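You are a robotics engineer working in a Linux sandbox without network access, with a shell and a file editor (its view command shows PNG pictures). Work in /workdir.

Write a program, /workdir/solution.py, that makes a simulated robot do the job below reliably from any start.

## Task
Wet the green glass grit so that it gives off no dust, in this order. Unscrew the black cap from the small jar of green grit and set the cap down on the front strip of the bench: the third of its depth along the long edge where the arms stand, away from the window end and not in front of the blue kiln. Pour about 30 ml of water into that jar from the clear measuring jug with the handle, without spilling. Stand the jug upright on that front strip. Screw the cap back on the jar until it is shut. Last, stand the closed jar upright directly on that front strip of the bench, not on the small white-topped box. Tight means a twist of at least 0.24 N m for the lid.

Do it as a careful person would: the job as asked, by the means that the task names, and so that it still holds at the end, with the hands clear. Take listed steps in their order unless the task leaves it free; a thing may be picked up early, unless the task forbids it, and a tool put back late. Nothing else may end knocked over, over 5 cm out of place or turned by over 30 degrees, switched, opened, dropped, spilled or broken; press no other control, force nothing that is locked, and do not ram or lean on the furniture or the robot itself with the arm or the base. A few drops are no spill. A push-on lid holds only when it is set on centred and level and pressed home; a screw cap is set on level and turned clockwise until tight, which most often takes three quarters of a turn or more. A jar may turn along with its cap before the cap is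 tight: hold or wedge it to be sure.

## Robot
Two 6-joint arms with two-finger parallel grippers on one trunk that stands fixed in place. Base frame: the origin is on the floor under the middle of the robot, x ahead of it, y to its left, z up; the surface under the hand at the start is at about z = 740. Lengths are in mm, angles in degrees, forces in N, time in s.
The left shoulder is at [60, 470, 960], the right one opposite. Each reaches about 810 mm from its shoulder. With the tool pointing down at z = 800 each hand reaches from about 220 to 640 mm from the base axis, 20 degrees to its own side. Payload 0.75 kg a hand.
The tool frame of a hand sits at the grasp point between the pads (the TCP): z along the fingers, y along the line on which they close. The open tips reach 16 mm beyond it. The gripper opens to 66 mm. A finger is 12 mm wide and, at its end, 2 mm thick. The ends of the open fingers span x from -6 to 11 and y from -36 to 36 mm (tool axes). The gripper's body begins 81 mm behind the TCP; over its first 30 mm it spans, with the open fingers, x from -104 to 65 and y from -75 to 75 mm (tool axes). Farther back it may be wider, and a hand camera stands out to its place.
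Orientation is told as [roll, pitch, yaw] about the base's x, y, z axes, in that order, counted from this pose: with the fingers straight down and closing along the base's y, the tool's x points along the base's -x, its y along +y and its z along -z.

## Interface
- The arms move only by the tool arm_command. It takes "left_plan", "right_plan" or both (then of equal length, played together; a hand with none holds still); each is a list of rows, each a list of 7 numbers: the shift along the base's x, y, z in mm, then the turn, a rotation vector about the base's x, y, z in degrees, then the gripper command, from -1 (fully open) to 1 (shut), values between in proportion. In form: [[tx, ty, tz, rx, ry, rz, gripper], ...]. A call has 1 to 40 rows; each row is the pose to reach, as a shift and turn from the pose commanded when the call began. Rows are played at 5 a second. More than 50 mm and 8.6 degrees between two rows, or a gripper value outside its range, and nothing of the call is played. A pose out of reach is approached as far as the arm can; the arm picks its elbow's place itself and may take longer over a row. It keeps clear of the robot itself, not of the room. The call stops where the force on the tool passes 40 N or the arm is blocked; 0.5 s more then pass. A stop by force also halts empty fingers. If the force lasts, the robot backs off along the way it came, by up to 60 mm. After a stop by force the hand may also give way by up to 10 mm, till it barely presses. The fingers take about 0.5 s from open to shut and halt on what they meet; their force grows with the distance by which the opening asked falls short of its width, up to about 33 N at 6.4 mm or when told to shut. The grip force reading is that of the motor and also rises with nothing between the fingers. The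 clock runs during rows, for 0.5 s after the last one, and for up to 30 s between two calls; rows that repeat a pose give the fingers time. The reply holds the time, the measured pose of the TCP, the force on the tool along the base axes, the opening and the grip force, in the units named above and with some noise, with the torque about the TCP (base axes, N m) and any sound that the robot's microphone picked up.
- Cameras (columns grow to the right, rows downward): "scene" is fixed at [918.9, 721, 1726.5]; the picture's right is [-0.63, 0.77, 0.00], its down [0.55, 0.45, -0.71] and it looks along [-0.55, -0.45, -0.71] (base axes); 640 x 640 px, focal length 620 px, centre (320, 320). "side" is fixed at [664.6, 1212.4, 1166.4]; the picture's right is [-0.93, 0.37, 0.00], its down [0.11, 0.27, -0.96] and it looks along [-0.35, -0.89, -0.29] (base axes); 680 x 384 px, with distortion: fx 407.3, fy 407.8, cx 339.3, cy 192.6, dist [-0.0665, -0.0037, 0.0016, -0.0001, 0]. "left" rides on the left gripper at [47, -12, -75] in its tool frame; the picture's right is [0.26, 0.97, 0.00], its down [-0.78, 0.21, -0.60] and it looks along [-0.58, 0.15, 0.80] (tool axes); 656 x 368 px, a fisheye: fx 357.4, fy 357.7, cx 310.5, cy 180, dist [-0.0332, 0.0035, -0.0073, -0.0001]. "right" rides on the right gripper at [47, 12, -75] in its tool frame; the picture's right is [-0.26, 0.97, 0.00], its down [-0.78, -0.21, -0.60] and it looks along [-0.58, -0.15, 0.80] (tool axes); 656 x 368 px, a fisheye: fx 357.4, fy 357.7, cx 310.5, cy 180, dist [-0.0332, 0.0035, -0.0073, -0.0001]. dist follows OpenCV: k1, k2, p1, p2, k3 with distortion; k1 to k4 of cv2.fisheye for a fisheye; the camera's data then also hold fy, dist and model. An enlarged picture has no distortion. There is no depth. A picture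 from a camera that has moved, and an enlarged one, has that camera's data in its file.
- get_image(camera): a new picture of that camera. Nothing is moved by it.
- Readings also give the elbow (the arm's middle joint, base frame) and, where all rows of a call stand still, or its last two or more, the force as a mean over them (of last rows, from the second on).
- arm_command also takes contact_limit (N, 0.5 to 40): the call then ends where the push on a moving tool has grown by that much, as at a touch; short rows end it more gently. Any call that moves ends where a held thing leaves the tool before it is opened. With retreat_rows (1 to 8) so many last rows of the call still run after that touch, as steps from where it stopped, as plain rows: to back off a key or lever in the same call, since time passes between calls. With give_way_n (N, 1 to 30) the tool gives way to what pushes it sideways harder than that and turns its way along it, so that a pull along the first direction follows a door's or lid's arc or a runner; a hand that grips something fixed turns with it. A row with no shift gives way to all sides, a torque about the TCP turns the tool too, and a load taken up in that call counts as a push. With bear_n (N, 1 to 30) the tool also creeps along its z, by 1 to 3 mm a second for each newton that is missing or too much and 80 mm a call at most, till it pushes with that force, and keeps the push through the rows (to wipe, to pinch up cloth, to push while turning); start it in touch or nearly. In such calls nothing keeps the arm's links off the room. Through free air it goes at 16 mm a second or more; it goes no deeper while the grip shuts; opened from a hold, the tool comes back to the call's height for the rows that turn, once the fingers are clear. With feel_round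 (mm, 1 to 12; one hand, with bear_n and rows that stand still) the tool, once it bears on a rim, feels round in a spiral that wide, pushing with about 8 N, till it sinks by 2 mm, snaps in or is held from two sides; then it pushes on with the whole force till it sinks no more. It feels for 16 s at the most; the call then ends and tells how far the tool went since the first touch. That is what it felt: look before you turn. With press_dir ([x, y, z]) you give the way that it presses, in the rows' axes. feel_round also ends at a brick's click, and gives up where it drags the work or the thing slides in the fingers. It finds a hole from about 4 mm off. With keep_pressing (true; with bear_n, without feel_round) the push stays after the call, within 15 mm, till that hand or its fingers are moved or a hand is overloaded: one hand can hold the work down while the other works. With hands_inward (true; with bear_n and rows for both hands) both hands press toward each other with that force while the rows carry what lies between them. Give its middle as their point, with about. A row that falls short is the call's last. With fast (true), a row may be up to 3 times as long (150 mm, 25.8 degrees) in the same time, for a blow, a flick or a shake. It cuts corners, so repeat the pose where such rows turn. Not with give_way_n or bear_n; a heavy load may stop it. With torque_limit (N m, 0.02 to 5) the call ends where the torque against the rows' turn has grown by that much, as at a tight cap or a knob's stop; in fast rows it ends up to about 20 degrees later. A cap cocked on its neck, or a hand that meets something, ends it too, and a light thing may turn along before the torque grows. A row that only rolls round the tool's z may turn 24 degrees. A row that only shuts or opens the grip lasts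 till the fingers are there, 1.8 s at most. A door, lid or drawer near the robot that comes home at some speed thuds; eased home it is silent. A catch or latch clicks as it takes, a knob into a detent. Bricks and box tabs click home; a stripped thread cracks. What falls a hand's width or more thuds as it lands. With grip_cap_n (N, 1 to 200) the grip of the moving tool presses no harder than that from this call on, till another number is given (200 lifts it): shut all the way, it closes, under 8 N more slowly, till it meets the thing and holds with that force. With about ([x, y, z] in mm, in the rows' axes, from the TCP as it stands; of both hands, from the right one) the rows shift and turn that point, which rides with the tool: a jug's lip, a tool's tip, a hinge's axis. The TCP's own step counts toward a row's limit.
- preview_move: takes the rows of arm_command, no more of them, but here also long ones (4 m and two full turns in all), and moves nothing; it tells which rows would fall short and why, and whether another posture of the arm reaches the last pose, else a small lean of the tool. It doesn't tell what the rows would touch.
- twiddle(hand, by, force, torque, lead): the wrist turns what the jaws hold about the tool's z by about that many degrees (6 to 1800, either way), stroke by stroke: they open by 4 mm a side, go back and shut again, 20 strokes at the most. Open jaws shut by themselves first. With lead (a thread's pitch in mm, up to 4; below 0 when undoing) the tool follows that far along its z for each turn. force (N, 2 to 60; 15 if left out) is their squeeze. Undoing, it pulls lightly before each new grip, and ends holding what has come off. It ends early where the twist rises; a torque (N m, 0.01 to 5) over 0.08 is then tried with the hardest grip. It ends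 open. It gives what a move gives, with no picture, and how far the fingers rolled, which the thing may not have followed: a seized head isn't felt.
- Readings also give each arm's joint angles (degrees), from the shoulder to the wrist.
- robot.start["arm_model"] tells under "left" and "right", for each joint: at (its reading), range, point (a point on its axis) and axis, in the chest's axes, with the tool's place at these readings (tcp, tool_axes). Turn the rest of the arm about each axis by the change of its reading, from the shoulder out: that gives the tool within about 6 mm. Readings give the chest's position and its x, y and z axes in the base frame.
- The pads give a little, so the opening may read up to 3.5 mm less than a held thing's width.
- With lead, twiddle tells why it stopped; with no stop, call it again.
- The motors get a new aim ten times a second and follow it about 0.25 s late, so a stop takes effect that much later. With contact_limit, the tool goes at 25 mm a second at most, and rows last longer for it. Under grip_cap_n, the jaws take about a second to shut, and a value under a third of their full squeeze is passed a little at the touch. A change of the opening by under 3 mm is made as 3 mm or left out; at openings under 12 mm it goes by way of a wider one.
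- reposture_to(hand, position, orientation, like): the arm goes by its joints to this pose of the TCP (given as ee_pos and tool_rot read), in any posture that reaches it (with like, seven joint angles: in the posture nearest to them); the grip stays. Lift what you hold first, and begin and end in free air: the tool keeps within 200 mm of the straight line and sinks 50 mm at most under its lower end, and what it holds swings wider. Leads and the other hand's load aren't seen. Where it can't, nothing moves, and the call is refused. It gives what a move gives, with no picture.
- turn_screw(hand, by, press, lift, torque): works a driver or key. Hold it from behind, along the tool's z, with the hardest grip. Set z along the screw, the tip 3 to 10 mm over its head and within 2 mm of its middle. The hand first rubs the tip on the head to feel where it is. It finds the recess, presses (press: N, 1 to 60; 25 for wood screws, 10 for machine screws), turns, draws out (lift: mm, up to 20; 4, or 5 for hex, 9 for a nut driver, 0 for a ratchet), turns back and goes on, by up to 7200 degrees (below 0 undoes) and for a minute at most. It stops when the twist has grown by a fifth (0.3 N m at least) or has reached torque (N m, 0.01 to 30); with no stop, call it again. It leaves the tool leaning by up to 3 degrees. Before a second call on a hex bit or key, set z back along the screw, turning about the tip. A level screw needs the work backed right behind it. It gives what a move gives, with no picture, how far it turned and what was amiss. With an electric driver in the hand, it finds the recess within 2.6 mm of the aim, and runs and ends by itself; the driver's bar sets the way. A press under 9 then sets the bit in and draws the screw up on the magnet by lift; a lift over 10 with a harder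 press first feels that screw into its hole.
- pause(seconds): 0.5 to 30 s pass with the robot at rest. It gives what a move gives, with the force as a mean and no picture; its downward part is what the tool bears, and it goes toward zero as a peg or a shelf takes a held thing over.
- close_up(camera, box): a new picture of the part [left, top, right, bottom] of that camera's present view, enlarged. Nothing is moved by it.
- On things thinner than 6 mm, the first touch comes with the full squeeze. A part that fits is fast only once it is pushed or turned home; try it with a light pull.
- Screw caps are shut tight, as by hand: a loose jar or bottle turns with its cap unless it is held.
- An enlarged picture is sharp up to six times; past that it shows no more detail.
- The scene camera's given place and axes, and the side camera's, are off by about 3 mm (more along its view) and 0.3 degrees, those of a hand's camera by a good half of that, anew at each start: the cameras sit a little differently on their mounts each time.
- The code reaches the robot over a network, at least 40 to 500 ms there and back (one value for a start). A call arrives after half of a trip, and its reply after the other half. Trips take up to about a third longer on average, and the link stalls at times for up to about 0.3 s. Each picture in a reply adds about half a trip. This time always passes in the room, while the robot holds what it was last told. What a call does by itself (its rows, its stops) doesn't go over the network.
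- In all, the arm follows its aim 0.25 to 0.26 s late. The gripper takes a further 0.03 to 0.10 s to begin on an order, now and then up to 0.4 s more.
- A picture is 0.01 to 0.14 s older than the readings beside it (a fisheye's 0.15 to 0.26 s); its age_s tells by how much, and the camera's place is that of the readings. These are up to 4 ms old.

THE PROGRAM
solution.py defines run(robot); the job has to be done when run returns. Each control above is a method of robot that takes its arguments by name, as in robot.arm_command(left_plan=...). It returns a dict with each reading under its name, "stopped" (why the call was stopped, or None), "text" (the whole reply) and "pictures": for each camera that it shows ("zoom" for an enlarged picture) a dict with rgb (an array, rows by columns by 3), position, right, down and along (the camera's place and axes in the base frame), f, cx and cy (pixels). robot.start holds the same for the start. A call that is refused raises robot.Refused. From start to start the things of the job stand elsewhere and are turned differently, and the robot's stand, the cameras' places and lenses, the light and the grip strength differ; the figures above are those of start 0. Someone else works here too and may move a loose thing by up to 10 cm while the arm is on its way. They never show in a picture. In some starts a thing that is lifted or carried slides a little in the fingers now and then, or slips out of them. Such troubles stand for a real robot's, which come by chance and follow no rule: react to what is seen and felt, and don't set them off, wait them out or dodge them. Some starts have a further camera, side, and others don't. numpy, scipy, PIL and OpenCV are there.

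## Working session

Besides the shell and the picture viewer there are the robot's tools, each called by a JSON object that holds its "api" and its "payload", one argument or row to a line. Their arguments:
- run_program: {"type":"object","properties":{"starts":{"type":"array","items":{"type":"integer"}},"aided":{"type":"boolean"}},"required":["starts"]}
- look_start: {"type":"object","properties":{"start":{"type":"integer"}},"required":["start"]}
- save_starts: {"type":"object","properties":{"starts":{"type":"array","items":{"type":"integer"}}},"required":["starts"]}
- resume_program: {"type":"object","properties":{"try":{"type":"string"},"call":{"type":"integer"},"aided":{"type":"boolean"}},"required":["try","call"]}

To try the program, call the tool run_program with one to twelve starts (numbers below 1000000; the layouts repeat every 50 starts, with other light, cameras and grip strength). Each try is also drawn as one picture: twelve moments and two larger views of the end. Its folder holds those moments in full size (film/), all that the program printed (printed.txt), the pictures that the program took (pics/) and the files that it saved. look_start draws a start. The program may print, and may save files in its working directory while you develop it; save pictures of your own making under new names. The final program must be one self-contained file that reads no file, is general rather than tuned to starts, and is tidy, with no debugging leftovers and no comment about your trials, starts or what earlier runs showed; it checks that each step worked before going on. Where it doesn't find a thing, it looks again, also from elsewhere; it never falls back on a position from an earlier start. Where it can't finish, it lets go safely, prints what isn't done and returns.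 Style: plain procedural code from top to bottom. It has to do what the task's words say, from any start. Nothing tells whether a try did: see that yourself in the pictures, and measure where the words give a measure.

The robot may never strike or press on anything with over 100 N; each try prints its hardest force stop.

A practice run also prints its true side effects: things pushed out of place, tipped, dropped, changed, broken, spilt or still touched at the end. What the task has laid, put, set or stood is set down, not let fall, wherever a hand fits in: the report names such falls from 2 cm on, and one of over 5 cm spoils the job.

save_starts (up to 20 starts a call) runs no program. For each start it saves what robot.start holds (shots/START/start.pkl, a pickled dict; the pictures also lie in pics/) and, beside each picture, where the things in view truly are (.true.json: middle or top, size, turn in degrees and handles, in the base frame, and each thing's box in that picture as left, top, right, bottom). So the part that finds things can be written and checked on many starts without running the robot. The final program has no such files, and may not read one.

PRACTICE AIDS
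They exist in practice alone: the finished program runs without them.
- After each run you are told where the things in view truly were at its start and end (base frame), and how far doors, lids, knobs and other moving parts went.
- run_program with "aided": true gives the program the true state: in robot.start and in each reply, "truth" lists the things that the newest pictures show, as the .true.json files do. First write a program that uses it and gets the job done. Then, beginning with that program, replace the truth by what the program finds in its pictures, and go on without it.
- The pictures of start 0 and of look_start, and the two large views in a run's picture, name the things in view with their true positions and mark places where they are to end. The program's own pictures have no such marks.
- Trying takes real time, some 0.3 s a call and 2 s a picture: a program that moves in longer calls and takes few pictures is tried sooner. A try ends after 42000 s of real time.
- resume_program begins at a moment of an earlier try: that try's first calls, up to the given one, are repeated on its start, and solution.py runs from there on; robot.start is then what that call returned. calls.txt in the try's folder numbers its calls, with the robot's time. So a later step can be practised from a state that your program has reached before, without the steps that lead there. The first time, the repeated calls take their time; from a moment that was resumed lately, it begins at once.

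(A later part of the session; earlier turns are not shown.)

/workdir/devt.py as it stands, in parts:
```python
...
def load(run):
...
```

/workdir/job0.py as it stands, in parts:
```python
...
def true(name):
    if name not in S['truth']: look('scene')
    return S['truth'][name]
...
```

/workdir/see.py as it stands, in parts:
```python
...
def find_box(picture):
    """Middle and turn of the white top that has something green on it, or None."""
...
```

```bash
cd /workdir && sed -n '/^def find_box/,/^def fit_box/p' see.py; cat > t72.py <<'EOF'
import pickle,json,glob,os,numpy as np,arm,see,sys
from multiprocessing import Pool
np.set_printoptions(precision=1,suppress=True,linewidth=200)
def one(n):
    st=pickle.load(open('shots/%d/start.pkl'%n,'rb'))
    T=None
    for f in glob.glob('shots/%d/pics/*.true.json'%(n%50))+glob.glob('shots/%d/pics/*.true.json'%n):
        j=json.load(open(f)); j=j if isinstance(j,list) else j.get('things',j)
        for t in j:
            if t['name']=='dark lens box': T=np.r_[t['centre'][:2],0]
    o='%4d %s cam %s'%(n,T[:2],np.round(st['pictures']['scene']['position']))
    bad=False
    for cam in ('scene','right','left'):
        b=see.find_box(st['pictures'][cam])
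        e=None if b is None else b-T
        o+='  %s %s'%(cam,e)
        if cam=='scene': bad=e is None or np.hypot(*e[:2])>9 or abs(e[2])>1.2
    return o+(' <<<' if bad else '')
with Pool(4) as p:
    for o in p.imap(one,sorted(int(x) for x in os.listdir('shots') if int(x)>=50)): print(o)
EOF
nproc; time python3 t72.py
```

```text
def find_box(picture):
    """Middle and turn of the white top that has something green on it, or None."""
    grid = np.stack(np.meshgrid(np.arange(120, 680, 2.), np.arange(-480, 320, 2.), [BOX_TOP]), -1)[:, :, 0]
    white = np.log(sample(picture['rgb'].min(2).astype(np.float32), project(picture, grid)) + 20)
    r, g, b = np.moveaxis(sample(picture['rgb'].astype(np.float32), project(picture, grid + 15 * UP)) + 10, 2, 0)
    green = cv2.dilate(cv2.blur(np.clip(4 * (g / np.maximum(r, b) - 1.08), 0, 1), (15, 15)), np.ones((25, 25)))
    weight = (.4 + np.minimum(2 * green, .6)) * inside(picture, project(picture, grid))
    found = []
    for yaw in range(-90, 90, 5):
        points, outward = box_outline([0, 0, yaw])
        kernel = np.zeros((121, 121), np.float32)
        for side in (-1, 1):
            u, v = np.round((points + 5 * side * outward)[:, :2] / 2 + 60).astype(int).T
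            kernel[v, u] = -side / len(points)
        score = cv2.filter2D(white, -1, kernel) * weight
        found.append((score.max(), yaw, *grid.reshape(-1, 3)[score.argmax(), :2]))
    score, yaw, x, y = max(found)
    if score < .3:
        return None
    P, R, _ = fit([picture], box_top_outline, np.array([x, y, 0]), turn(yaw * UP), [1.5, 1.5, 0, 0, 0, 1.5])
    return np.array([P[0], P[1], bearing(R[:, 0])])


def fit_box(picture, camera, x, prior):
2
 304 [ 430. -200.] cam [1214.  552. 1502.]  scene None  right [ 8.2 -1.6  3.4]  left None <<<
 354 [ 430. -200.] cam [ 966.  299. 1872.]  scene [ 2.1 -0.4 -0.3]  right [ 4.8 -4.6  3.4]  left None
 400 [ 380. -100.] cam [ 720.  841. 1764.]  scene [ 1.1  0.2 -0.3]  right [ 9.  -0.3  5.3]  left [-7.1 10.6 -1. ]
 401 [ 430. -150.] cam [1196.  279. 1680.]  scene [-7.7 -1.6  0.2]  right [ 3.9 -4.2 -1.2]  left [-34.    1.9  -3.6]
 402 [ 380. -150.] cam [1030.  674. 1619.]  scene [2.1 0.6 0.1]  right [ 5.4 -2.5  0.7]  left [-6.8 28.5 -1.9]
 403 [ 430. -200.] cam [ 857.  513. 1863.]  scene [-1.4 -6.6 -0.4]  right [ 8.2 12.4  2.8]  left None
 404 [ 430. -200.] cam [ 322.  818. 1793.]  scene [-0.3  6.9  0.1]  right [ 4.  -6.2  3.3]  left None
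 405 [ 330. -150.] cam [ 837.  686. 1741.]  scene [ 1.6 -9.  -0.5]  right None  left [ 11.  -12.2   1.5] <<<
 406 [ 380. -150.] cam [1054.  693. 1575.]  scene [-2.2 -4.8  0.5]  right [9.7 8.  0.8]  left [ 5.2 18.9 -1.5]
 407 [ 430. -100.] cam [ 716.  842. 1789.]  scene [-7.4  0.6 -0.3]  right [-22.2  27.5   1.2]  left [-24.5 -13.2  -6.4]
 408 [ 380. -100.] cam [1160.  508. 1603.]  scene [8.9 8.1 0.4]  right [-10.3  -9.8  -2.4]  left [ 6.7 11.7 -1.7] <<<
 409 [ 380. -150.] cam [1142.  450. 1631.]  scene [-4.9 -0.9 -0.3]  right [ 7.6  8.  -1.1]  left [-14.7   1.8  -0.6]
 410 [ 380. -100.] cam [1170.  872. 1928.]  scene [9.6 9.2 0.1]  right [ 49.7 -44.7   2.6]  left [16.3  6.5  2.6] <<<
 411 [ 380. -200.] cam [1101.  840. 1937.]  scene [-3.9 -1.7 -0. ]  right [  0.6 -12.9  -0.7]  left [ 3.6 -0.3 -0.4]
 412 [ 380. -100.] cam [ 979.  773. 1632.]  scene [ 1.8 -1.6 -0.2]  right [ -0.3 -16.9  -1.5]  left [ -7.  -14.9   1.2]
 413 [ 330. -100.] cam [ 821.  871. 2128.]  scene [ 2.2  0.1 -0.1]  right [-14.6  -7.4  -1.6]  left None
 414 [ 380. -150.] cam [1058.  699. 1564.]  scene [-1.6 -1.  -0.3]  right [-14.    0.1  -0.5]  left [ 21.6 -10.1   3.5]
 415 [ 380. -150.] cam [1245.  386. 1507.]  scene [-1.1 -3.7  0.1]  right [-6.3 10.1 -6.8]  left [-64.4  32.  -76.2]
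 416 [ 380. -100.] cam [-257. 1056. 1976.]  scene None  right [-6.5  8.5 -1.6]  left [22.9  3.2  1.4] <<<
 417 [ 330. -100.] cam [ 690.  902. 1698.]  scene [4.  9.7 0.1]  right [-13.8  -6.   -3.9]  left [-24.9  45.4 -76.2] <<<
 418 [ 380. -150.] cam [1190.  394. 2101.]  scene [-2.9 -7.6  0.1]  right [-29.5  18.2  -1.5]  left [ 4.5 18.8  1.8]
 419 [ 380. -150.] cam [1079.  833. 1995.]  scene [-4.1  4.7 -0.1]  right [8.9 0.6 1.8]  left [-2.  25.6 -3.1]
 420 [ 380. -200.] cam [ 839.  783. 1651.]  scene [-1.1  0.2 -0.8]  right [-19.6 -11.2   3.8]  left [13.8 26.1  1.3]
 421 [ 430. -150.] cam [ 351. 1050. 1588.]  scene [-0.3  5.4 -0. ]  right [-11.7  11.4  -0.4]  left [ 5.6 -0.7  0.6]
 422 [ 430. -150.] cam [1075.  534. 1718.]  scene [ 1.5 10.5 -0.1]  right [6.8 3.2 5.9]  left None <<<
 423 [ 380. -150.] cam [ 395. 1083. 1532.]  scene [-1.   1.5 -0.1]  right [15.2 13.4 -0.5]  left [-4.3 13.6  1. ]
 424 [ 330. -150.] cam [1157.  264. 1606.]  scene [11.3  6.2 -0.2]  right None  left [  0.9 -18.    1.3] <<<
 425 [ 430. -200.] cam [ 785.  704. 1785.]  scene [2.6 4.6 0.5]  right [ 8.7  5.7 -3.2]  left [-21.3 -20.6  -1.9]
 426 [ 330. -150.] cam [1453.  500. 1723.]  scene [-5.6 -2.6 -0.1]  right None  left [-19.8  10.8 -87.2]
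 427 [ 380. -150.] cam [1231.   23. 1565.]  scene [-4.2 -1.8 -0. ]  right [-11.3  -9.2  -0.4]  left [-7.3  0.  -0.1]
 428 [ 380. -200.] cam [ 952.  668. 2142.]  scene [-3.8 10.2 -0.1]  right [-7.5 -7.2  3.1]  left [ -9.7 -30.5   1.1] <<<
 429 [ 330. -200.] cam [1106. -217. 1607.]  scene [10.3 -4.5  0.1]  right None  left [-13.8 -14.5  -1.7] <<<
 430 [ 430. -150.] cam [1207.  787. 1963.]  scene [-3.9  1.2 -0.4]  right [ 11.1 -12.7   2.4]  left [-13.6 -13.3   0.2]
 431 [ 330. -200.] cam [1149.  353. 1576.]  scene [12.4  2.7  0.2]  right None  left [ -6.6 -16.   -2.2] <<<
 432 [ 430. -150.] cam [ 361.  862. 1802.]  scene [ 14.  -15.8   0.1]  right [10.2  8.3 -2.9]  left None <<<
 433 [ 330. -150.] cam [1202. 1088. 2259.]  scene [ -3.6 -18.5   0.6]  right [-12.1  11.3  -2.7]  left [ -4.5 -12.3   1.7] <<<
 434 [ 380. -150.] cam [-366. -493. 1510.]  scene [-0.1  1.7  0.2]  right [-6.   5.6 -0.9]  left [ 5.7 -3.3  0.7]
 435 [ 380. -200.] cam [1195.  357. 2096.]  scene [ 0.7  1.5 -0.1]  right [-16.5  17.8   2.9]  left [17.5 -2.7  2.7]
 436 [ 330. -150.] cam [ 889.  593. 1760.]  scene [-5.   0.8 -0.2]  right [ 6.3  3.6 -1.7]  left [-14.4  22.5  -2.6]
 437 [ 430. -150.] cam [ 944. -275. 1803.]  scene [ 4.2  4.7 -0.1]  right [10.9 27.4 -0.4]  left [-11.1  25.6   3. ]
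 438 [ 380. -100.] cam [1070.   71. 1763.]  scene [-2.2  1.2 -0.1]  right [19.6 -2.6  0.8]  left [-3.1  8.9 -3.6]
 439 [ 430. -150.] cam [1027.  320. 1834.]  scene [-1.1  5.2 -0.3]  right [ 7.7  5.1 -0.8]  left None
 453 [ 430. -200.] cam [ 288.  791. 1814.]  scene [-0.4  1.8  0.1]  right [ 7.7 13.8  2.4]  left None
 454 [ 430. -200.] cam [1209.  403. 1609.]  scene [ 0.1  5.2 -0. ]  right [ 2.3 -8.8  3.7]  left None
 475 [ 430. -200.] cam [1251.  720. 1937.]  scene [ 1.9 -1.5  0.2]  right [-0.7  2.9 -3.1]  left [-16.7 -21.6  -0.7]
 503 [ 430. -200.] cam [1298. -100. 1518.]  scene [6.7 3.7 0.2]  right [11.5 14.3  2.6]  left None
 504 [ 430. -200.] cam [1479.  332. 1871.]  scene [ 1.9 -4.1  0.1]  right [ 3.4 -4.6  3.4]  left None
 553 [ 430. -200.] cam [ 512. 1089. 2013.]  scene [-1.5  4.2  0.2]  right [4.1 7.1 2.7]  left None
 554 [ 430. -200.] cam [1207.  146. 1680.]  scene [4.3 1.5 0.2]  right [ 2.8 -5.9  3.2]  left None
 575 [ 430. -200.] cam [ 353.  955. 1648.]  scene [ 0.2 -3.7  0.4]  right [ 0.6  7.4 -3.3]  left [-18.3 -18.3  -1.6]
 603 [ 430. -200.] cam [-294. -490. 1597.]  scene [ 6.7  1.4 -0.6]  right [ 8.  15.4  2.4]  left [ 11.5 -17.8   4.1]
 604 [ 430. -200.] cam [1049.  580. 1686.]  scene [ 2.1  0.2 -0.1]  right [ 8.8 -3.6  3.2]  left None
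 625 [ 430. -200.] cam [ 971.  807. 1551.]  scene [ 0.4  1.1 -0.9]  right [-5.1  5.4 -3.3]  left [-15.6 -16.6  -1.2]
 653 [ 430. -200.] cam [1192.  192. 1691.]  scene [4.2 2.4 0.5]  right [ 6.7 10.5  3.2]  left None
 654 [ 430. -200.] cam [ 948.  902. 2026.]  scene [-5.4  0.5 -0.3]  right [ 5.2 -2.6  2.8]  left None
 675 [ 430. -200.] cam [1020.  607. 1694.]  scene [-7.6 -2.3 -0.5]  right [ 6.9  7.4 -3.3]  left [-18.3 -20.5  -2.2]
 703 [ 430. -200.] cam [1406.  882. 2284.]  scene [ 4.  -2.3  0.1]  right [11.6 15.   2.7]  left None
 704 [ 430. -200.] cam [1032.  875. 1997.]  scene [11.6  5.9  0.2]  right [ 9.6 -2.9  3.3]  left None <<<
 725 [ 430. -200.] cam [1216.  247. 1654.]  scene [-4.6  0.4 -0.3]  right [-4.1  3.1 -3.3]  left [-17.6 -19.4  -2.4]
 753 [ 430. -200.] cam [1255.   15. 1612.]  scene [ 6.8 -3.9 -0.1]  right [ 6.  14.8  2.7]  left [12.5 -9.8  5.7]
real	0m33.988s
user	0m59.471s
sys	0m1.554s
```

```bash
cd /workdir; ls; wc -l arm.py see.py job.py final.py; cat job.py
```

```text
__pycache__
ana1.py
ana2.py
ana3.py
arm.py
arm_029.py
arm_030.py
arm_033.py
arm_036.py
build.py
cal.pkl
chk.py
core.py
devt.py
diag.py
dv.py
exp.py
final.py
final_041.py
flow.pkl
job.py
job0.py
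job_026.py
job_027.py
job_029.py
job_030.py
job_033.py
job_036.py
job_037.py
job_041.py
lg.py
lib.py
old_fitting.py
pics
runs
see.py
see_026.py
see_029.py
see_030.py
see_033.py
see_036.py
sheet.py
shots
sm.py
solution.py
start0
t1.py
t10.py
t11.py
t12.py
t13.py
t14.py
t15.py
t16.py
t17.py
t18.py
t19.py
t2.py
t20.py
t21.py
t22.py
t23.py
t24.py
t25.py
t26.py
t27.py
t28.py
t29.py
t3.py
t30.py
t31.py
t32.py
t33.py
t34.py
t35.py
t36.py
t37.py
t38.py
t39.py
t4.py
t40.py
t41.py
t42.py
t43.py
t44.py
t45.py
t46.py
t47.py
t48.py
t49.py
t5.py
t50.py
t51.py
t52.py
t53.py
t54.py
t55.py
t56.py
t57.py
t58.py
t59.py
t6.py
t60.py
t61.py
t62.py
t63.py
t64.py
t65.py
t66.py
t67.py
t68.py
t69.py
t7.py
t70.py
t71.py
t72.py
t8.py
t9.py
view
vis.py
walls.pkl
wrap_cap.py
wrap_full.py
   358 arm.py
   335 see.py
   837 job.py
  1502 final.py
  3032 total
from see import *
from devt import checkpoint  # dev


# ---- Looking for things, taking them and setting them down ----

LOOKS = {'jar': (38, 70, .45), 'cap': (7, 50, .5), 'jug': (75, 150, .36)}  # middle height, radius to view, least match
JAR_FLOOR = 2.4   # height of the jar's inner floor
MOUTH = 74.5      # height of the jar's rim
TOP_GRIP = 19.5   # height of the grasp point over the cap's lower rim
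BODY_GRIP = 47.   # height of the grasp point on the jar when it is carried
RIM_GRIP = 128.   # height of the grasp point on the jug's wall
STROKE = 90.      # turn of the cap in one grip


def outline_of(name):
    return {'jar': shut_jar_outline if S['shut'] else open_jar_outline, 'cap': cap_outline, 'jug': jug_outline}[name]


def examine(camera, name, around, reach=15, leeway=0.):
    """Place and axes of a thing from a close look round a point, or None."""
    middle, radius, least = LOOKS[name]
    P, R, match = locate(zoom(camera, around + middle * UP, radius), outline_of(name), around, reach)
    print('   examine', camera, name, P, P - around, round(bearing(R[:, 0])), round(match, 2))  # dev
    return (P, R) if match > least - leeway else None


def search(camera, name, around):
    """Looks closely at whatever resembles the thing on the bench or the box round a point."""
    wide = look(camera) if camera in SHOULDER else zoom(camera, around + 60 * UP, 260)
    outline = jug_body_outline if name == 'jug' else outline_of(name)
    levels = [BENCH] if name == 'jug' else sorted([BENCH, BOX_TOP], key=lambda z: abs(z - around[2]))
    for z in levels:
        for P in scan(wide, outline, at_height(around, z), 170, 3.)[:3]:
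            found = examine(camera, name, P)
            if found:
                return found


def overhead(hand, point, spin=0.):
    """Fingers down at the point, leaning outward where the arm would not reach otherwise."""
    return aim(course_to(hand, point), 90 - max(norm((point - SHOULDER[hand])[:2]) - 555, 0) / 3, spin)


def rise(hand):
    """Lifts the hand over everything that stands on the front strip."""
    P, R = pose(hand)
    for z in {'left': (1000, 960), 'right': (940, 910)}[hand]:
        if P[2] < z - 25 and inverse(hand, at_height(P, z), R)[1] < 2:
            return move(hand, at_height(P, z), R, step=40, relax=False)


def go(hand, P, R, like):
    """Goes over everything to a pose, in the posture nearest to the given joint angles."""
    rise(hand)
    reposture(hand, inverse(hand, P, R, np.array(like, float))[0])


def hover(hand, point, z, back=0., spin=0.):
    """Goes to a height over the point, or so far short of it, with the fingers down."""
    place = at_height(point, z) - back * heading(course_to(hand, point))
    go(hand, place, overhead(hand, place, spin), [joints(hand)[0], 10, 90, 0, 70, spin if hand == 'right' else -spin])


def clear_hand(hand):
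    if not S['holds'][hand][0]:
        hover(hand, np.array([330., 330. if hand == 'left' else -330., 0.]), 1050)


def find(hand, name, expected=True):
    """Looks down at a thing, from other viewpoints too, until it is found; returns its axes."""
    gape(hand, 66)
    for back, aside in ((140, 0), (190, 90), (190, -90), (70, 0)):
        around = S[name]
        hover(hand, around + aside * heading(course_to(hand, around) + 90), BENCH + 325, back)
        found = expected and examine(hand, name, around, 25) or search(hand, name, around)
        if found:
            S[name] = at_height(found[0], min(BENCH, BOX_TOP, key=lambda z: abs(z - found[0][2])))
            return found[1]
        expected = search('scene', name, around)
        if expected:
            S[name] = expected[0]
    raise Stuck('the %s is nowhere to be seen' % name)


def grip(hand, what, least, most):
    """Shuts the fingers and checks by their opening that they hold the thing."""
    width = fingers(hand, 0, 5)
    if not least < width < most:
        raise Missed('the %s hand did not get hold of the %s' % (hand, what))
    S['holds'][hand] = what, width


def withdraw(hand):
    """Opens the fingers as far as they were before, and backs off along them."""
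    S['holds'][hand] = None, 0.
    if opening(hand) < S['gape'][hand] - 3:
        fingers(hand, S['gape'][hand])
    P, R = pose(hand)
    for back in (65, 45):
        if P[2] < 930 and inverse(hand, P - back * R[:, 2] + 10 * UP, R)[1] < 5:
            return move(hand, P - back * R[:, 2] + 10 * UP, R, step=22)


def gape(hand, width):
    S['gape'][hand] = width
    if abs(opening(hand) - width) > 3:
        fingers(hand, width, 1)


def lower(hand, P, R, short, **options):
    """Goes down toward P until a touch; False if it stays far short. Friction can feel like a touch, so it tries again."""
    for _ in range(3):
        if not move(hand, P, R, **options) or pose(hand)[0][2] < P[2] + short:
            return True
    return False


def set_down(hand, P, R):
    """Lowers what the hand holds until it stands, which is expected with the tool at P."""
    move(hand, P + 24 * UP, R, relax=False)
    lower(hand, P - 10 * UP, R, 19, step=4, contact_limit=8)
    withdraw(hand)


def calibrate(hand, back, z):
    """Sights the box from above, from other viewpoints too, until the arm is calibrated."""
    box = at_height(S['box'], BOX_TOP)
    for further, aside in ((0, 0), (-30, 50), (30, -50), (-60, 0)):
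        hover(hand, box + aside * heading(course_to(hand, box) + 90), z, back + further)
        if sight_box(hand):
            return
        if S['sights'][hand]:
            moved = find_box(S['view'][hand])
            S['box'] = S['box'] if moved is None else moved
    raise Stuck('the %s hand cannot make out the box' % hand)


def survey():
    """Finds the box with the jar, chooses free places on the front strip beside it and calibrates both arms."""
    for camera in ('scene', 'scene', 'right', 'left'):
        S['box'] = find_box(look(camera))
        if S['box'] is not None:
            break
    else:
        raise Missed('the box with the jar is nowhere to be seen')
    box = at_height(S['box'], BOX_TOP)
    x = box[0] + 55
    y = max(box[1] + 265, SHOULDER['left'][1] - np.sqrt(max(490 ** 2 - (x - SHOULDER['left'][0]) ** 2, 0)))
    S.update(stand=np.array([x, y, BENCH]), park=at_height(box + [10, -165, 0], BENCH),
             jar=box, jug=at_height(box + [0, 285, 0], BENCH), level=JAR_FLOOR, poured=0., tilt=66.)
    calibrate('right', 120, 1056)
    calibrate('left', 240, 1080)


# ---- Making the jug ready ----

def confirm_jug(hand):
    """Checks, by this hand's camera or else the fixed one, that the jug has not been moved."""
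    for camera in (hand, 'scene'):
        found = examine(camera, 'jug', S['jug'], leeway=.06)
        if found and norm((found[0] - S['jug'])[:2]) < 16:
            return
    raise Missed('the jug was not where it had been seen')


def turn_jug(wanted):
    """Takes the jug by its rim and stands it on its place with the handle the wanted way."""
    foot, handle, options = S['jug'], S['handle'], []
    short = wrap(wanted - handle)
    for side in (50, 90, 130, -50, -90, -130):
        for swing in (short, short - 360 * np.sign(short), 0):
            for flip in (90, -90):
                A = foot + 58 * heading(handle + side) + RIM_GRIP * UP
                B = S['stand'] + 58 * heading(handle + swing + side) + RIM_GRIP * UP
                spin = wrap(course_to('left', A) - handle - side - flip)
                end = spin - swing + course_to('left', B) - course_to('left', A)
                far = max(norm((P - SHOULDER['left'])[:2]) for P in (A, B))
                cost = 9 * max(abs(spin), abs(end), 160) + 3 * max(far, 520) + .3 * abs(swing) + .1 * abs(spin)
                options.append((cost + 300 * (abs(wrap(short - swing)) > 8), A, B, spin, swing))
    _, A, B, spin, swing = min(options, key=lambda option: option[0])
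    print('   rim', A, B, spin, swing)  # dev
    gape('left', 44)
    hover('left', A, A[2] + 90, spin=spin)
    R = overhead('left', A, spin)
    move('left', A + 50 * UP, R, within=8, relax=False)
    confirm_jug('left')
    if not lower('left', A, R, 8, step=5, contact_limit=15):
        raise Missed('a finger met the jug')
    grip('left', 'rim', 1.5, 9)
    shift('left', 32 * UP, step=12)
    upright, above = aim(course_to('left', A), 90, spin), S['stand'] + 28 * UP
    move('left', above + A - foot, upright, step=25)
    turns = [turn(swing * s * UP) for s in eased(int(abs(swing) / 7.5) + 1)]
    follow('left', through('left', [(above + T @ (A - foot), T @ upright) for T in turns]))
    S['jug'] = S['stand']
    set_down('left', B, turns[-1] @ upright)


def ready_jug():
    """Sees to it that the jug stands clear of the jar, with its handle where the left hand can take it."""
    wanted = course_to('left', S['stand']) + 102
    for _ in range(4):
        S['handle'] = bearing(find('left', 'jug', 'handle' in S)[:, 0])
        if norm(S['jug'] - S['stand']) < 25 and abs(wrap(S['handle'] - wanted)) < 10:
            return
        turn_jug(wanted)
    raise Stuck('the jug does not come to stand where its handle can be taken')


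# ---- Opening the jar ----

def straddle(name, spin):
    """Lowers the right hand's open fingers round the loose cap or the jar's top; returns the pose that it aimed for."""
    part = 'cap' if name == 'cap' or S['shut'] else 'jar'
    below = CAP_SEAT * UP * (name == 'jar')
    gape('right', 66)
    hover('right', S[name], (S[name] + below)[2] + 105, spin=spin)
    for _ in range(4):
        top, R = S[name] + below, overhead('right', S[name], spin)
        move('right', top + 52 * UP, R, relax=False)
        found = examine('right', part, top if part == 'cap' else S[name])
        if not found:
            withdraw('right')
            find('right', name)
            raise Missed('the %s was not where it had been seen' % name)
        top = found[0] + below * (part == 'jar')
        S[name] = at_height(top, S[name][2])
        if norm((top - pose('right')[0])[:2]) < 6:
            break
    move('right', top + TOP_GRIP * UP, R, step=10, within=2)
    return top + TOP_GRIP * UP, R


def take_top(name, spin):
    """Grips the cap, loose or on the jar, from above with the right hand."""
    straddle(name, spin)
    S['sag'] = sag_of('right')
    grip('right', name, 39, 46)


def carry_jar(goal):
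    """Takes the jar by its body, which leaves it room to slide in the fingers, and stands it at the goal."""
    P, R = straddle('jar', 0)
    if not lower('right', P + (BODY_GRIP - CAP_SEAT - TOP_GRIP) * UP, R, 8, step=5, contact_limit=15):
        raise Missed('a finger met the jar')
    grip('right', 'jar body', 46, 54)
    height, R = pose('right')[0][2] - S['jar'][2], overhead('right', goal)
    shift('right', (BOX_TOP + 36 - S['jar'][2]) * UP, step=12)
    move('right', at_height(goal, BOX_TOP + height + 30), R, step=25)
    S['jar'] = goal
    set_down('right', goal + height * UP, R)


def centre_jar():
    """Puts the jar back on the middle of the box, where the left hand has room to hold it."""
    calibrate('right', 120, 1056)
    find('right', 'jar')
    if norm(S['jar'] - at_height(S['box'], BOX_TOP)) > 12:
        carry_jar(at_height(S['box'], BOX_TOP))


def jar_pose(back, up):
    """The left hand's pose at the jar, or so far back and up from it."""
    R = aim(course_to('left', S['jar']) + 11, 20, 180)
    return S['jar'] + (38 + up) * UP - (3 + back) * R[:, 2], R


def confirm_jar(leeway):
    """Checks by the left hand's camera that the jar stands on the middle of the box, and puts it there if not."""
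    found = examine('left', 'jar', S['jar'], leeway=leeway)
    if not found or norm(found[0] - at_height(S['box'], BOX_TOP)) > 16:
        withdraw('left')
        calibrate('left', 240, 1080)
        centre_jar()
        raise Missed('the jar was not in the middle of the box')
    S['jar'] = at_height(found[0], BOX_TOP)


def hold_jar():
    """Grips the jar from the side with the left hand."""
    gape('left', 66)
    go('left', *jar_pose(90, 120), [66, 25, 90, 70, -22, 115])
    sight_box('left')
    confirm_jar(0)
    P, R = jar_pose(60, 12)
    P[0] = max(P[0], 190 + 200 * R[0, 2])  # keeps the wrist off the trunk
    move('left', P, R, relax=False)
    confirm_jar(.08)
    move('left', *jar_pose(38, 0), within=3, relax=False)
    move('left', *jar_pose(0, 0), step=12, within=3)
    grip('left', 'jar', 46, 54)
    P, R = pose('left')
    S['clasp'] = R.T @ (at_height(P, BOX_TOP + 2) - P)


def look_at_collar(spread):
    """A picture from the hand that holds the jar, which also tells where the jar now is."""
    picture, (P, R) = look('left'), pose('left')
    S['jar'] = P + R @ S['clasp']
    S['jar'][2] = max(S['jar'][2], BOX_TOP + 1)  # the fingers may slide down the standing jar
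    foot, _, match = fit([picture], near_collar_outline, S['jar'], LEVEL, [spread, spread, .8, 0, 0, 0], sided=True)
    print('   collar', foot, foot - S['jar'], round(match, 2))  # dev
    if match > .45:
        S['jar'], S['clasp'] = foot, R.T @ (foot - P)
    return picture


def cap_gap(guess, spread):
    """Where the cap's lower rim is, measured from the jar's foot, or None."""
    picture = look_at_collar(min(spread, 2))
    for widen in (1, 2):
        rim, _, match = fit([picture], skirt_outline, S['jar'] + guess, LEVEL,
                            widen * np.array([spread, spread, 1.2, 0, 0, 0]), sided=True)
        print('   gap', rim - S['jar'], 'guess', guess, round(match, 2))  # dev
        if match > .38:
            S['pairing'] = joints('right'), read_pose('right')[0] - rim
            return rim - S['jar']


def disagreement():
    """How far the right arm's idea of a place on the level lay from the left one's when they last met at the jar."""
    if 'pairing' not in S:
        return np.zeros(3)
    q, offset = S['pairing']
    return at_height(offset + forward('right', q, S['errors']['right'])[0] - forward('right', q)[0], 0)
< truncated lines 457-595 >
... @ r


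def spout_goal(height):
    """Where the spout has to be for its lip to lie just inside the jar's near rim."""
    return S['jar'] + (MOUTH + height) * UP + SETBACK * heading(pour_course())


def pour_pose(tilt, height):
    """The left hand's pose that tips the jug by this much with its spout so high over the jar's rim."""
    J, (p, r) = turn(pour_course() * UP) @ turn([0, -tilt, 0]), S['hang']
    return spout_goal(height) - J @ SPOUT - J @ r.T @ p, J @ r.T


def frame_jar():
    """A picture of the jar and the jug over it, shifted so that the jar shows where it is known to stand."""
    foot, J = jug_pose()
    picture = zoom('right', (foot + J @ PIVOT + S['jar'] + 30 * UP) / 2, 135)
    jar, _, match = locate(picture, open_jar_outline, S['jar'], 12)
    print('   frame', jar - S['jar'], across(picture, jar, jar - S['jar']), round(match, 2))  # dev
    if match < .4:
        raise Missed('the jar is no longer where it was')
    return shifted(picture, across(picture, jar + 60 * UP, S['jar'] - jar), LEVEL, jar)


def sight_jug(pictures):
    """How the jug hangs in the fingers, and how far that moves the spout; one picture only corrects what it can tell."""
    (foot, J), (hand, R) = jug_pose(), pose('left')
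    spout = foot + J @ SPOUT

    def outline(eye):
        return jug_outline(eye + PIVOT) - np.r_[PIVOT, 0, 0, 0]
    slides = [down * J[:, 2] + deeper * R[:, 2] for down in (0, 12) for deeper in (0, 12)][:len(pictures) ** 2]
    P, K, match = max((fit(pictures, outline, foot + J @ PIVOT - slide, J, [4, 4, 4, 2, 2, 2]) for slide in slides),
                      key=lambda f: f[2])
    change = P + K @ (SPOUT - PIVOT) - spout
    print('   jug', change, rotvec(K @ J.T), round(match, 2), [round(match_at(p, outline, P, K), 2) for p in pictures])  # dev
    if match < .22:
        raise Missed('the jug cannot be made out over the jar')
    if len(pictures) == 1:
        change, K = across(pictures[0], spout, change), J
    return (R.T @ (spout + change - K @ SPOUT - hand), R.T @ K), norm(change)


def spout_place(q):
    """Where the spout is at these joint angles, and how far the jug is tipped."""
    (P, R), (p, r) = forward('left', q, S['errors']['left']), S['hang']
    P = P + pose('left')[0] - forward('left', joints('left'), S['errors']['left'])[0]
    return np.r_[P + R @ (p + r @ SPOUT), np.degrees(np.arccos(min((R @ r)[2, 2], 1)))]


def tipped(q, height, tilt):
    """The joint angles q with the wrist changed to give this height of the spout and tilt of the jug."""
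    goal, wrist = np.r_[spout_goal(height), tilt], np.eye(6)[3:]

    def miss(x):
        return np.r_[(spout_place(q + x @ wrist) - goal) * [1, 1, 2, 10], .05 * x]
    return q + least_squares(miss, np.zeros(3)).x @ wrist


def glide(start, end, rows):
    """A joint path so gentle at both ends that the water does not slosh."""
    return [start + (end - start) * (1 - np.cos(np.pi * k / rows)) / 2 for k in range(1, rows + 1)]


def ready_pose(height):
    """Joint angles from which the wrist alone tips the jug into the pouring pose, with the water still far from the lip."""
    return tipped(inverse('left', *pour_pose(71, CLEARANCE))[0], height, SAFE_TILT)


def aim_spout():
    """Sights the spout from the front and from the side and brings it down to the jar's rim."""
    watch('front')
    front = frame_jar()
    watch('level')
    S['hang'] = sight_jug([front, frame_jar()])[0]
    goal = ready_pose(16)
    for rows in (8, 3, 3, 3):
        follow('left', glide(joints('left'), goal, rows), relax=False)
        print('   arm miss', goal - joints('left'))  # dev
        if abs(goal - joints('left'))[:3].max() < .28:
            break
    follow('left', glide(joints('left'), tipped(joints('left'), CLEARANCE + 4, SAFE_TILT), 6))
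    S['hang'] = sight_jug([frame_jar()])[0]


def bring_jug():
    """Carries the jug to the jar and tips it until its spout hangs over the rim."""
    shift('left', 130 * UP, relax=False)
    travel('left', inverse('left', *pour_pose(0, 160), np.array([48, 35, 85, 5, -25, 0.]))[0], step=30)
    follow('left', through('left', [pour_pose(45 * s, 160 - 120 * s) for s in eased(11)]), relax=False)
    follow('left', glide(joints('left'), ready_pose(22), 12))


def back_off():
    """Tips the jug back and lifts its spout clear of the jar."""
    q = joints('left')
    back = tipped(q, spout_place(q)[2] - spout_goal(0)[2] + 3, SAFE_TILT)
    follow('left', glide(q, back, 8) + glide(back, tipped(back, 22, SAFE_TILT), 6), relax=False)


def dash(tilt):
    """Tips the jug this far for a moment: a slow trickle would spatter."""
    q = joints('left')
    peak = tipped(q, CLEARANCE, tilt)
    tipping = glide(q, peak, int((tilt - spout_place(q)[3]) / 1.3) + 2)
    follow('left', tipping + [peak] * 2 + glide(peak, tipped(peak, CLEARANCE, tilt - 7), 5), relax=False)


def pour():
    """Pours dash by dash, judging each tilt from what the last one gave. False if the jug shifts in the fingers."""
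    width, tilt, wanted = opening('left'), S['tilt'] - 3, 0.
    while tilt < 88:
        before = S['poured']
        dash(tilt)
        time.sleep(1)
        S['tilt'], S['poured'] = tilt, max(gauge(), before + .7 * wanted * (before > 15))
        print('   DASH tilt', round(tilt, 2), 'now', spout_place(joints('left')) - np.r_[spout_goal(0), 0], 'level', round(S['level'], 1), 'ml', round(S['poured'], 1))  # dev
        if S['poured'] > DOSE - 4:
            return True
        if sight_jug([frame_jar()])[1] > 4.5 or abs(opening('left') - width) > .45:
            return False
        gain = max(S['poured'] - before, 1.5)
        wanted = min(DOSE - 1 - S['poured'], 16 + 1.5 * gain)
        tilt += np.log(np.expm1(wanted / 10) / -np.expm1(-gain / 10)) / 1.12
    raise Stuck('the water in the jar does not rise to 30 ml')


def jar_wall():
    """A new picture of the jar's near wall, unrolled."""
    picture = zoom('right', S['jar'] + 42 * UP, 60)
    foot = fit([picture], open_jar_outline, S['jar'], LEVEL, [1.5, 1.5, 1.5, 0, 0, 0])[0]
    return unrolled(picture, S['jar'] + across(picture, foot, foot - S['jar']))


def gauge():
    """Reads from the water's height how much the jar holds; the grit takes up part of the room."""
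    now, alike = register(S['wall'], jar_wall())
    print('   alike', round(alike, 2))  # dev
    if alike < .6:
        raise Missed('the jar is no longer where it was')
    S['level'] = water_line(S['wall'], now, S['least'])
    return np.interp(S['level'], [3, 22.5, 42], [0, 20.5, 60])


def return_jug():
    """Rights the jug and sets it down where it was taken."""
    if spout_place(joints('left'))[3] > SAFE_TILT - 8:
        back_off()
    if spout_place(joints('left'))[3] > 15:
        follow('left', glide(joints('left'), inverse('left', *pour_pose(45, 45))[0], 12), relax=False)
        follow('left', through('left', [pour_pose(45 * (1 - s), 45 + 115 * s) for s in eased(10)]))
    P, R = S['taken']
    R = turn(2.5 * R[:, 2]) @ R
    if pose('left')[0][2] > P[2] + 80:
        travel('left', inverse('left', P + 130 * UP, R, np.array([30, 5, 140, 5, -55, 0.]))[0], step=30)
    set_down('left', P, R)


def fill_jar():
    """Pours the dose, aiming anew whenever the jug has shifted in the fingers."""
    for attempt in range(6):
        aim_spout()
        if attempt == 0:
            S['wall'], S['least'] = jar_wall(), S['level']
        if pour():
            return
        back_off()
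    raise Missed('the jug keeps shifting in the fingers')


def wet_grit():
    rise('right')
    watch('high')
    sight_box('right')
    ready_jug()
    found = examine('right', 'jar', S['jar'])
    if not found or norm(found[0] - at_height(S['box'], BOX_TOP)) > 16:
        centre_jar()
        raise Missed('the jar was not in the middle of the box')
    S['jar'] = at_height(found[0], BOX_TOP)
    zoom('right', S['jug'] + 25 * UP, 75), zoom('scene', S['jug'] + 25 * UP, 75), zoom('left', S['jug'] + 25 * UP, 75)  # dev
    take_jug()
    checkpoint('jug')  # dev
    bring_jug()
    checkpoint('brought')  # dev
    fill_jar()
    checkpoint('poured')  # dev


def stand_jug():
    if S['holds']['left'][0]:
        return_jug()
    watch('high')
    find('left', 'jug')
    zoom('right', S['jug'] + 25 * UP, 75), zoom('scene', S['jug'] + 25 * UP, 75), zoom('left', S['jug'] + 25 * UP, 75)  # dev
    if norm(S['jug'] - S['stand']) > 40:
        ready_jug()


# ---- Shutting the jar ----

ENTERED = 73.  # the cap's lower rim is below this height once it is over the neck,
SEATED = 70.3  # and below this one once it rests on the thread
SHOULDER_JOINT = np.eye(6)[1]


def held_rim():
    """The middle of the held cap's lower rim."""
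    P, R = pose('right')
    return P + TOP_GRIP * R[:, 2]


def sink(by):
    """Lowers the right hand by its shoulder alone, which leaves the other joints where their friction holds them."""
    drop = np.degrees(max(by, 0) / norm((held_rim() - SHOULDER['right'])[:2]))
    follow('right', [joints('right') + drop * s * SHOULDER_JOINT for s in np.linspace(.2, 1, 5)], relax=False,
           sag=np.where(SHOULDER_JOINT, S['sag'], sag_of('right')))


def bring_cap():
    """Hangs the held cap just over the jar's neck; returns the jar's foot as the right arm reckons it."""
    _, axes, match = fit([look('right')], cap_outline, held_rim(), LEVEL, [2, 2, 2, 2, 2, 0])
    print('   cap', rotvec(axes), round(match, 2))  # dev
    if match < .4 or norm(rotvec(axes)[:2]) > 8:
        raise Missed('the cap sits askew in the fingers')
    look_at_collar(2)
    foot = S['jar'] + disagreement()
    print('   disagreement', disagreement())  # dev
    hover('right', foot, foot[2] + 160, spin=clear_spin())
    R = overhead('right', foot, clear_spin())
    travel('right', inverse('right', foot + 75 * UP - TOP_GRIP * R[:, 2], R)[0] - 2.8 * SHOULDER_JOINT, step=12)
    S['sag'] = sag_of('right')
    sink((held_rim() - foot)[2] - 81)
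    S['sag'] = sag_of('right')  # now with all that friction takes from the shoulder on its way down
    sink((held_rim() - foot)[2] - 78)
    for _ in range(4):
        gap = cap_gap(held_rim() - foot + 2 * UP, 3.5)
        if gap is not None:
            return held_rim() - gap
        sink(3)
    raise Missed('the cap cannot be made out over the jar')


def seat_cap(foot):
    """Lowers the cap over the neck, centring it by what the hand at the jar sees; returns where to grip it.

    On the rim it is only pushed lightly, since more would cock it. Sinking draws the hand in, so it aims a little
    beyond. The picture tells little along the line of sight, where it helps to know that the cap is on the rim or in it.
    """
    outward = heading(course_to('right', foot))
    for attempt in range(8):
        height = (held_rim() - foot)[2]
        if height > ENTERED:
            centre('right', TOP_GRIP, (foot + .2 * max(height - MOUTH, 0) * outward)[:2], .45)
        sink((held_rim() - foot)[2] - (77.5 if attempt == 0 else 71.5 - attempt / 2 if height > ENTERED else 66))
        gap = cap_gap(held_rim() - foot, 1.5)
        if gap is None:
            break
        sight = S['jar'] + gap - S['view']['left']['position']
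        nearer_axis = gap - sight * (gap[:2] @ sight[:2]) / (sight[:2] @ sight[:2]) / 2
        if attempt and nearer_axis[2] < ENTERED:
            gap = nearer_axis
        elif attempt:
            gap = gap + sight * np.clip(MOUTH - gap[2], -2.5, 0) / sight[2]
        foot = held_rim() - gap
        if attempt and gap[2] < SEATED:
            return at_height(pose('right')[0], foot[2] + CAP_SEAT + TOP_GRIP)
    unload()
    raise Missed('the cap does not go over the neck')


def screw_down(place):
    """Turns the seated cap stroke by stroke until it resists, and does so again when gripped afresh."""
    spin, turned, resisted = joints('right')[5], 0, 0
    for stroke in range(9):
        resisted = resisted + 1 if roll('right', STROKE, rise=-1, step=4, torque_limit=.3) else 0
        turned += joints('right')[5] - spin
        if stroke == 0:
            unload()
            if comes_off(10):
                raise Missed('the thread did not take')
            S['shut'] = True
        regrip(spin, place)
        if resisted == 2:
            break
    else:
        raise Missed('the cap does not get tight')
    checkpoint('tight')  # dev
    light = slit(look_at_collar(1), S['jar'])
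    print('   turned', round(turned), 'slit', round(light, 2))  # dev
    if turned < 180 or light > .28:
        raise Missed('the cap jams before it is down')


def shut_jar():
    if cap_on_jar():
        open_jar()
    hold_jar()
    take_top('cap', clear_spin())
    shift('right', (BOX_TOP + 150 - pose('right')[0][2]) * UP)
    checkpoint('picked')  # dev
    screw_down(seat_cap(bring_cap()))
    withdraw('left')
    withdraw('right')


def stand_jar():
    find('right', 'jar')
    clear_hand('left')
    carry_jar(S['park'])
    find('right', 'jar')
    if norm(S['jar'] - S['park']) > 40:
        raise Missed('the jar does not stand where it was set down')


# ---- The job ----

def free_hand(hand):
    held, (P, R) = S['holds'][hand][0], pose(hand)
    if held == 'cap':
        park_cap()
    elif held == 'handle':
        return_jug()
    elif held == 'rim':
        set_down(hand, at_height(P, BENCH + RIM_GRIP), R)
    elif held == 'jar body':
        lower(hand, at_height(P, BENCH + BODY_GRIP - 10), R, 19, step=4, contact_limit=8)
        withdraw(hand)
    else:
        withdraw(hand)


def let_go():
    """Sets down whatever the hands carry and takes them clear, as far as that can be done."""
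    for action in (free_hand, clear_hand):
        for hand in ('right', 'left'):
            try:
                action(hand)
            except Stuck as trouble:
                print('While letting go: %s.' % trouble)


STEPS = [(survey, 'finding the jar'),
         (ready_jug, 'making room beside the jar'),
         (open_jar, 'unscrewing the cap and setting it down'),
         (wet_grit, 'pouring the water'),
         (stand_jug, 'standing the jug on the front strip'),
         (shut_jar, 'screwing the cap back on'),
         (stand_jar, 'standing the jar on the front strip')]


def work(steps):
    """Takes the steps in order; after a miss it lets go and tries the step again."""
    for done, (step, words) in enumerate(steps):
        for attempt in range(5):
            try:
                step()
                checkpoint(step.__name__)  # dev
                break
            except Stuck as trouble:
                print('TROUBLE', step.__name__, trouble)  # dev
                print('While %s: %s.' % (words, trouble))
                let_go()
                if attempt == 4 or not isinstance(trouble, Missed):
                    print('Stopped. Not done: %s.' % '; '.join(words for _, words in steps[done:]))
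                    return
    print('Done: about %.0f ml of water are in the jar, and it is shut.' % S['poured'])


def run(robot):
    begin(robot)
    work(STEPS)
```

```bash
cd /workdir; sed -n 295,440p job.py
```

```text
def look_at_collar(spread):
    """A picture from the hand that holds the jar, which also tells where the jar now is."""
    picture, (P, R) = look('left'), pose('left')
    S['jar'] = P + R @ S['clasp']
    S['jar'][2] = max(S['jar'][2], BOX_TOP + 1)  # the fingers may slide down the standing jar
    foot, _, match = fit([picture], near_collar_outline, S['jar'], LEVEL, [spread, spread, .8, 0, 0, 0], sided=True)
    print('   collar', foot, foot - S['jar'], round(match, 2))  # dev
    if match > .45:
        S['jar'], S['clasp'] = foot, R.T @ (foot - P)
    return picture


def cap_gap(guess, spread):
    """Where the cap's lower rim is, measured from the jar's foot, or None."""
    picture = look_at_collar(min(spread, 2))
    for widen in (1, 2):
        rim, _, match = fit([picture], skirt_outline, S['jar'] + guess, LEVEL,
                            widen * np.array([spread, spread, 1.2, 0, 0, 0]), sided=True)
        print('   gap', rim - S['jar'], 'guess', guess, round(match, 2))  # dev
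        if match > .38:
            S['pairing'] = joints('right'), read_pose('right')[0] - rim
            return rim - S['jar']


def disagreement():
    """How far the right arm's idea of a place on the level lay from the left one's when they last met at the jar."""
    if 'pairing' not in S:
        return np.zeros(3)
    q, offset = S['pairing']
    return at_height(offset + forward('right', q, S['errors']['right'])[0] - forward('right', q)[0], 0)


def clear_spin():
    """The right hand's spin from which a clockwise stroke keeps its fingers off the left hand's camera."""
    passing = course_to('right', S['jar']) + 90 - bearing(-pose('left')[1][:, 2])
    return wrap(2 * passing) / 2 - 90 - STROKE / 2


def unload():
    """Takes back whatever push the right hand has built up on the cap."""
    follow('right', [joints('right')], sag=S['sag'])


def regrip(spin, place):
    """Lets go of the cap on the jar, turns the wrist to this angle and grips the cap again at the place."""
    unload()
    S['holds']['right'] = None, 0.
    fingers('right', 51)
    roll('right', spin - joints('right')[5])
    centre('right', 0, place, 2)
    grip('right', 'jar', 39, 46)


def comes_off(lift):
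    """Pulls the cap up, then farther if the neck shows; lets it down again unless the jar stays behind."""
    (P, R), steady = pose('right'), pose('left')[0]
    move('right', P + lift * UP, R, step=4)
    cap_gap(pose('right')[0] - P + 68.5 * UP, 2.5)
    print('   pulled', pose('right')[0] - P, round(bare_neck(S['view']['left'], S['jar']), 1))  # dev
    if bare_neck(S['view']['left'], S['jar']) > 5.3:
        move('right', P + 36 * UP, R, step=8, relax=False)
        if (pose('left')[0] - steady)[2] < 10:
            S['shut'], S['cap'] = False, S['jar']
            S['holds']['right'] = 'cap', opening('right')
            return True
    move('right', P, R, step=4)
    return False


def unscrew():
    """Undoes the cap stroke by stroke until it can be lifted off the neck."""
    hold_jar()
    take_top('jar', clear_spin() + STROKE)
    start, spin = pose('right')[0], joints('right')[5]
    roll('right', -16, step=2, relax=False)
    roll('right', 16 - STROKE, rise=1)
    for strokes, lift in (((1, 2, 3), 12), ((3, 3), 9), ((3, 3), 14)):
        for done in strokes:
            regrip(spin, start + .7 * done * UP)
            roll('right', -STROKE, rise=1)
        if comes_off(lift):
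            return
    unload()
    raise Missed('the cap did not come off')


def park_cap():
    """Sets the held cap down on the front strip."""
    spin = joints('right')[5]
    shift('right', (940 - pose('right')[0][2]) * UP)
    R = overhead('right', S['park'], spin)
    move('right', at_height(S['park'], 930), R)
    S['cap'] = S['park']
    set_down('right', S['park'] + TOP_GRIP * UP, R)


def cap_on_jar():
    """Looks whether the cap is on the jar, where it may also have fallen from the fingers."""
    gape('right', 66)
    hover('right', S['jar'], BENCH + 325, 140)
    picture = zoom('right', S['jar'] + 38 * UP, 70)
    capped, bare = (locate(picture, outline, S['jar'], 20)[2] for outline in (shut_jar_outline, open_jar_outline))
    print('   capped', round(capped, 2), round(bare, 2))  # dev
    if max(capped, bare) > .55:
        S['shut'] = capped > bare
    return S['shut']


def open_jar():
    if cap_on_jar():
        unscrew()
    else:
        find('right', 'cap')
        take_top('cap', 0)
    park_cap()
    withdraw('left')
    found = examine('right', 'cap', S['park'])
    if not found:
        raise Missed('the cap does not lie where it was set down')
    S['cap'] = at_height(found[0], BENCH)


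# ---- Pouring ----

DOSE = 30.                            # ml
SPOUT = np.array([-68., 0., 132.5])   # the underside of the spout, in the jug's frame
PIVOT = np.array([-20., 0., 120.])    # the point of the jug that its pictures fix best
SETBACK = 23.5                        # from the jar's axis to the spout's underside
CLEARANCE = 2.5                       # from the jar's rim up to the spout's underside
SAFE_TILT = 55.                       # the water stays well short of the lip


def pour_course():
    """The compass course from the jar to the jug along which one wrist joint does nearly all the tipping."""
    return course_to('left', S['jar']) + 112


def watch(view):
    """Points the right hand's camera at the jar."""
    course, dip, up, back, like = {'high': (115, 66, 185, 165, [10, 25, 100, 45, 70, -125.]),
                                   'level': (115, 27, 55, 170, [10, 25, 100, 45, 70, -125.]),
                                   'front': (pour_course(), 66, 175, 150, [40, 10, 110, 0, 70, 0.])}[view]
    reposture('right', inverse('right', S['jar'] + up * UP - back * heading(course), aim(course, dip), np.array(like))[0])
```

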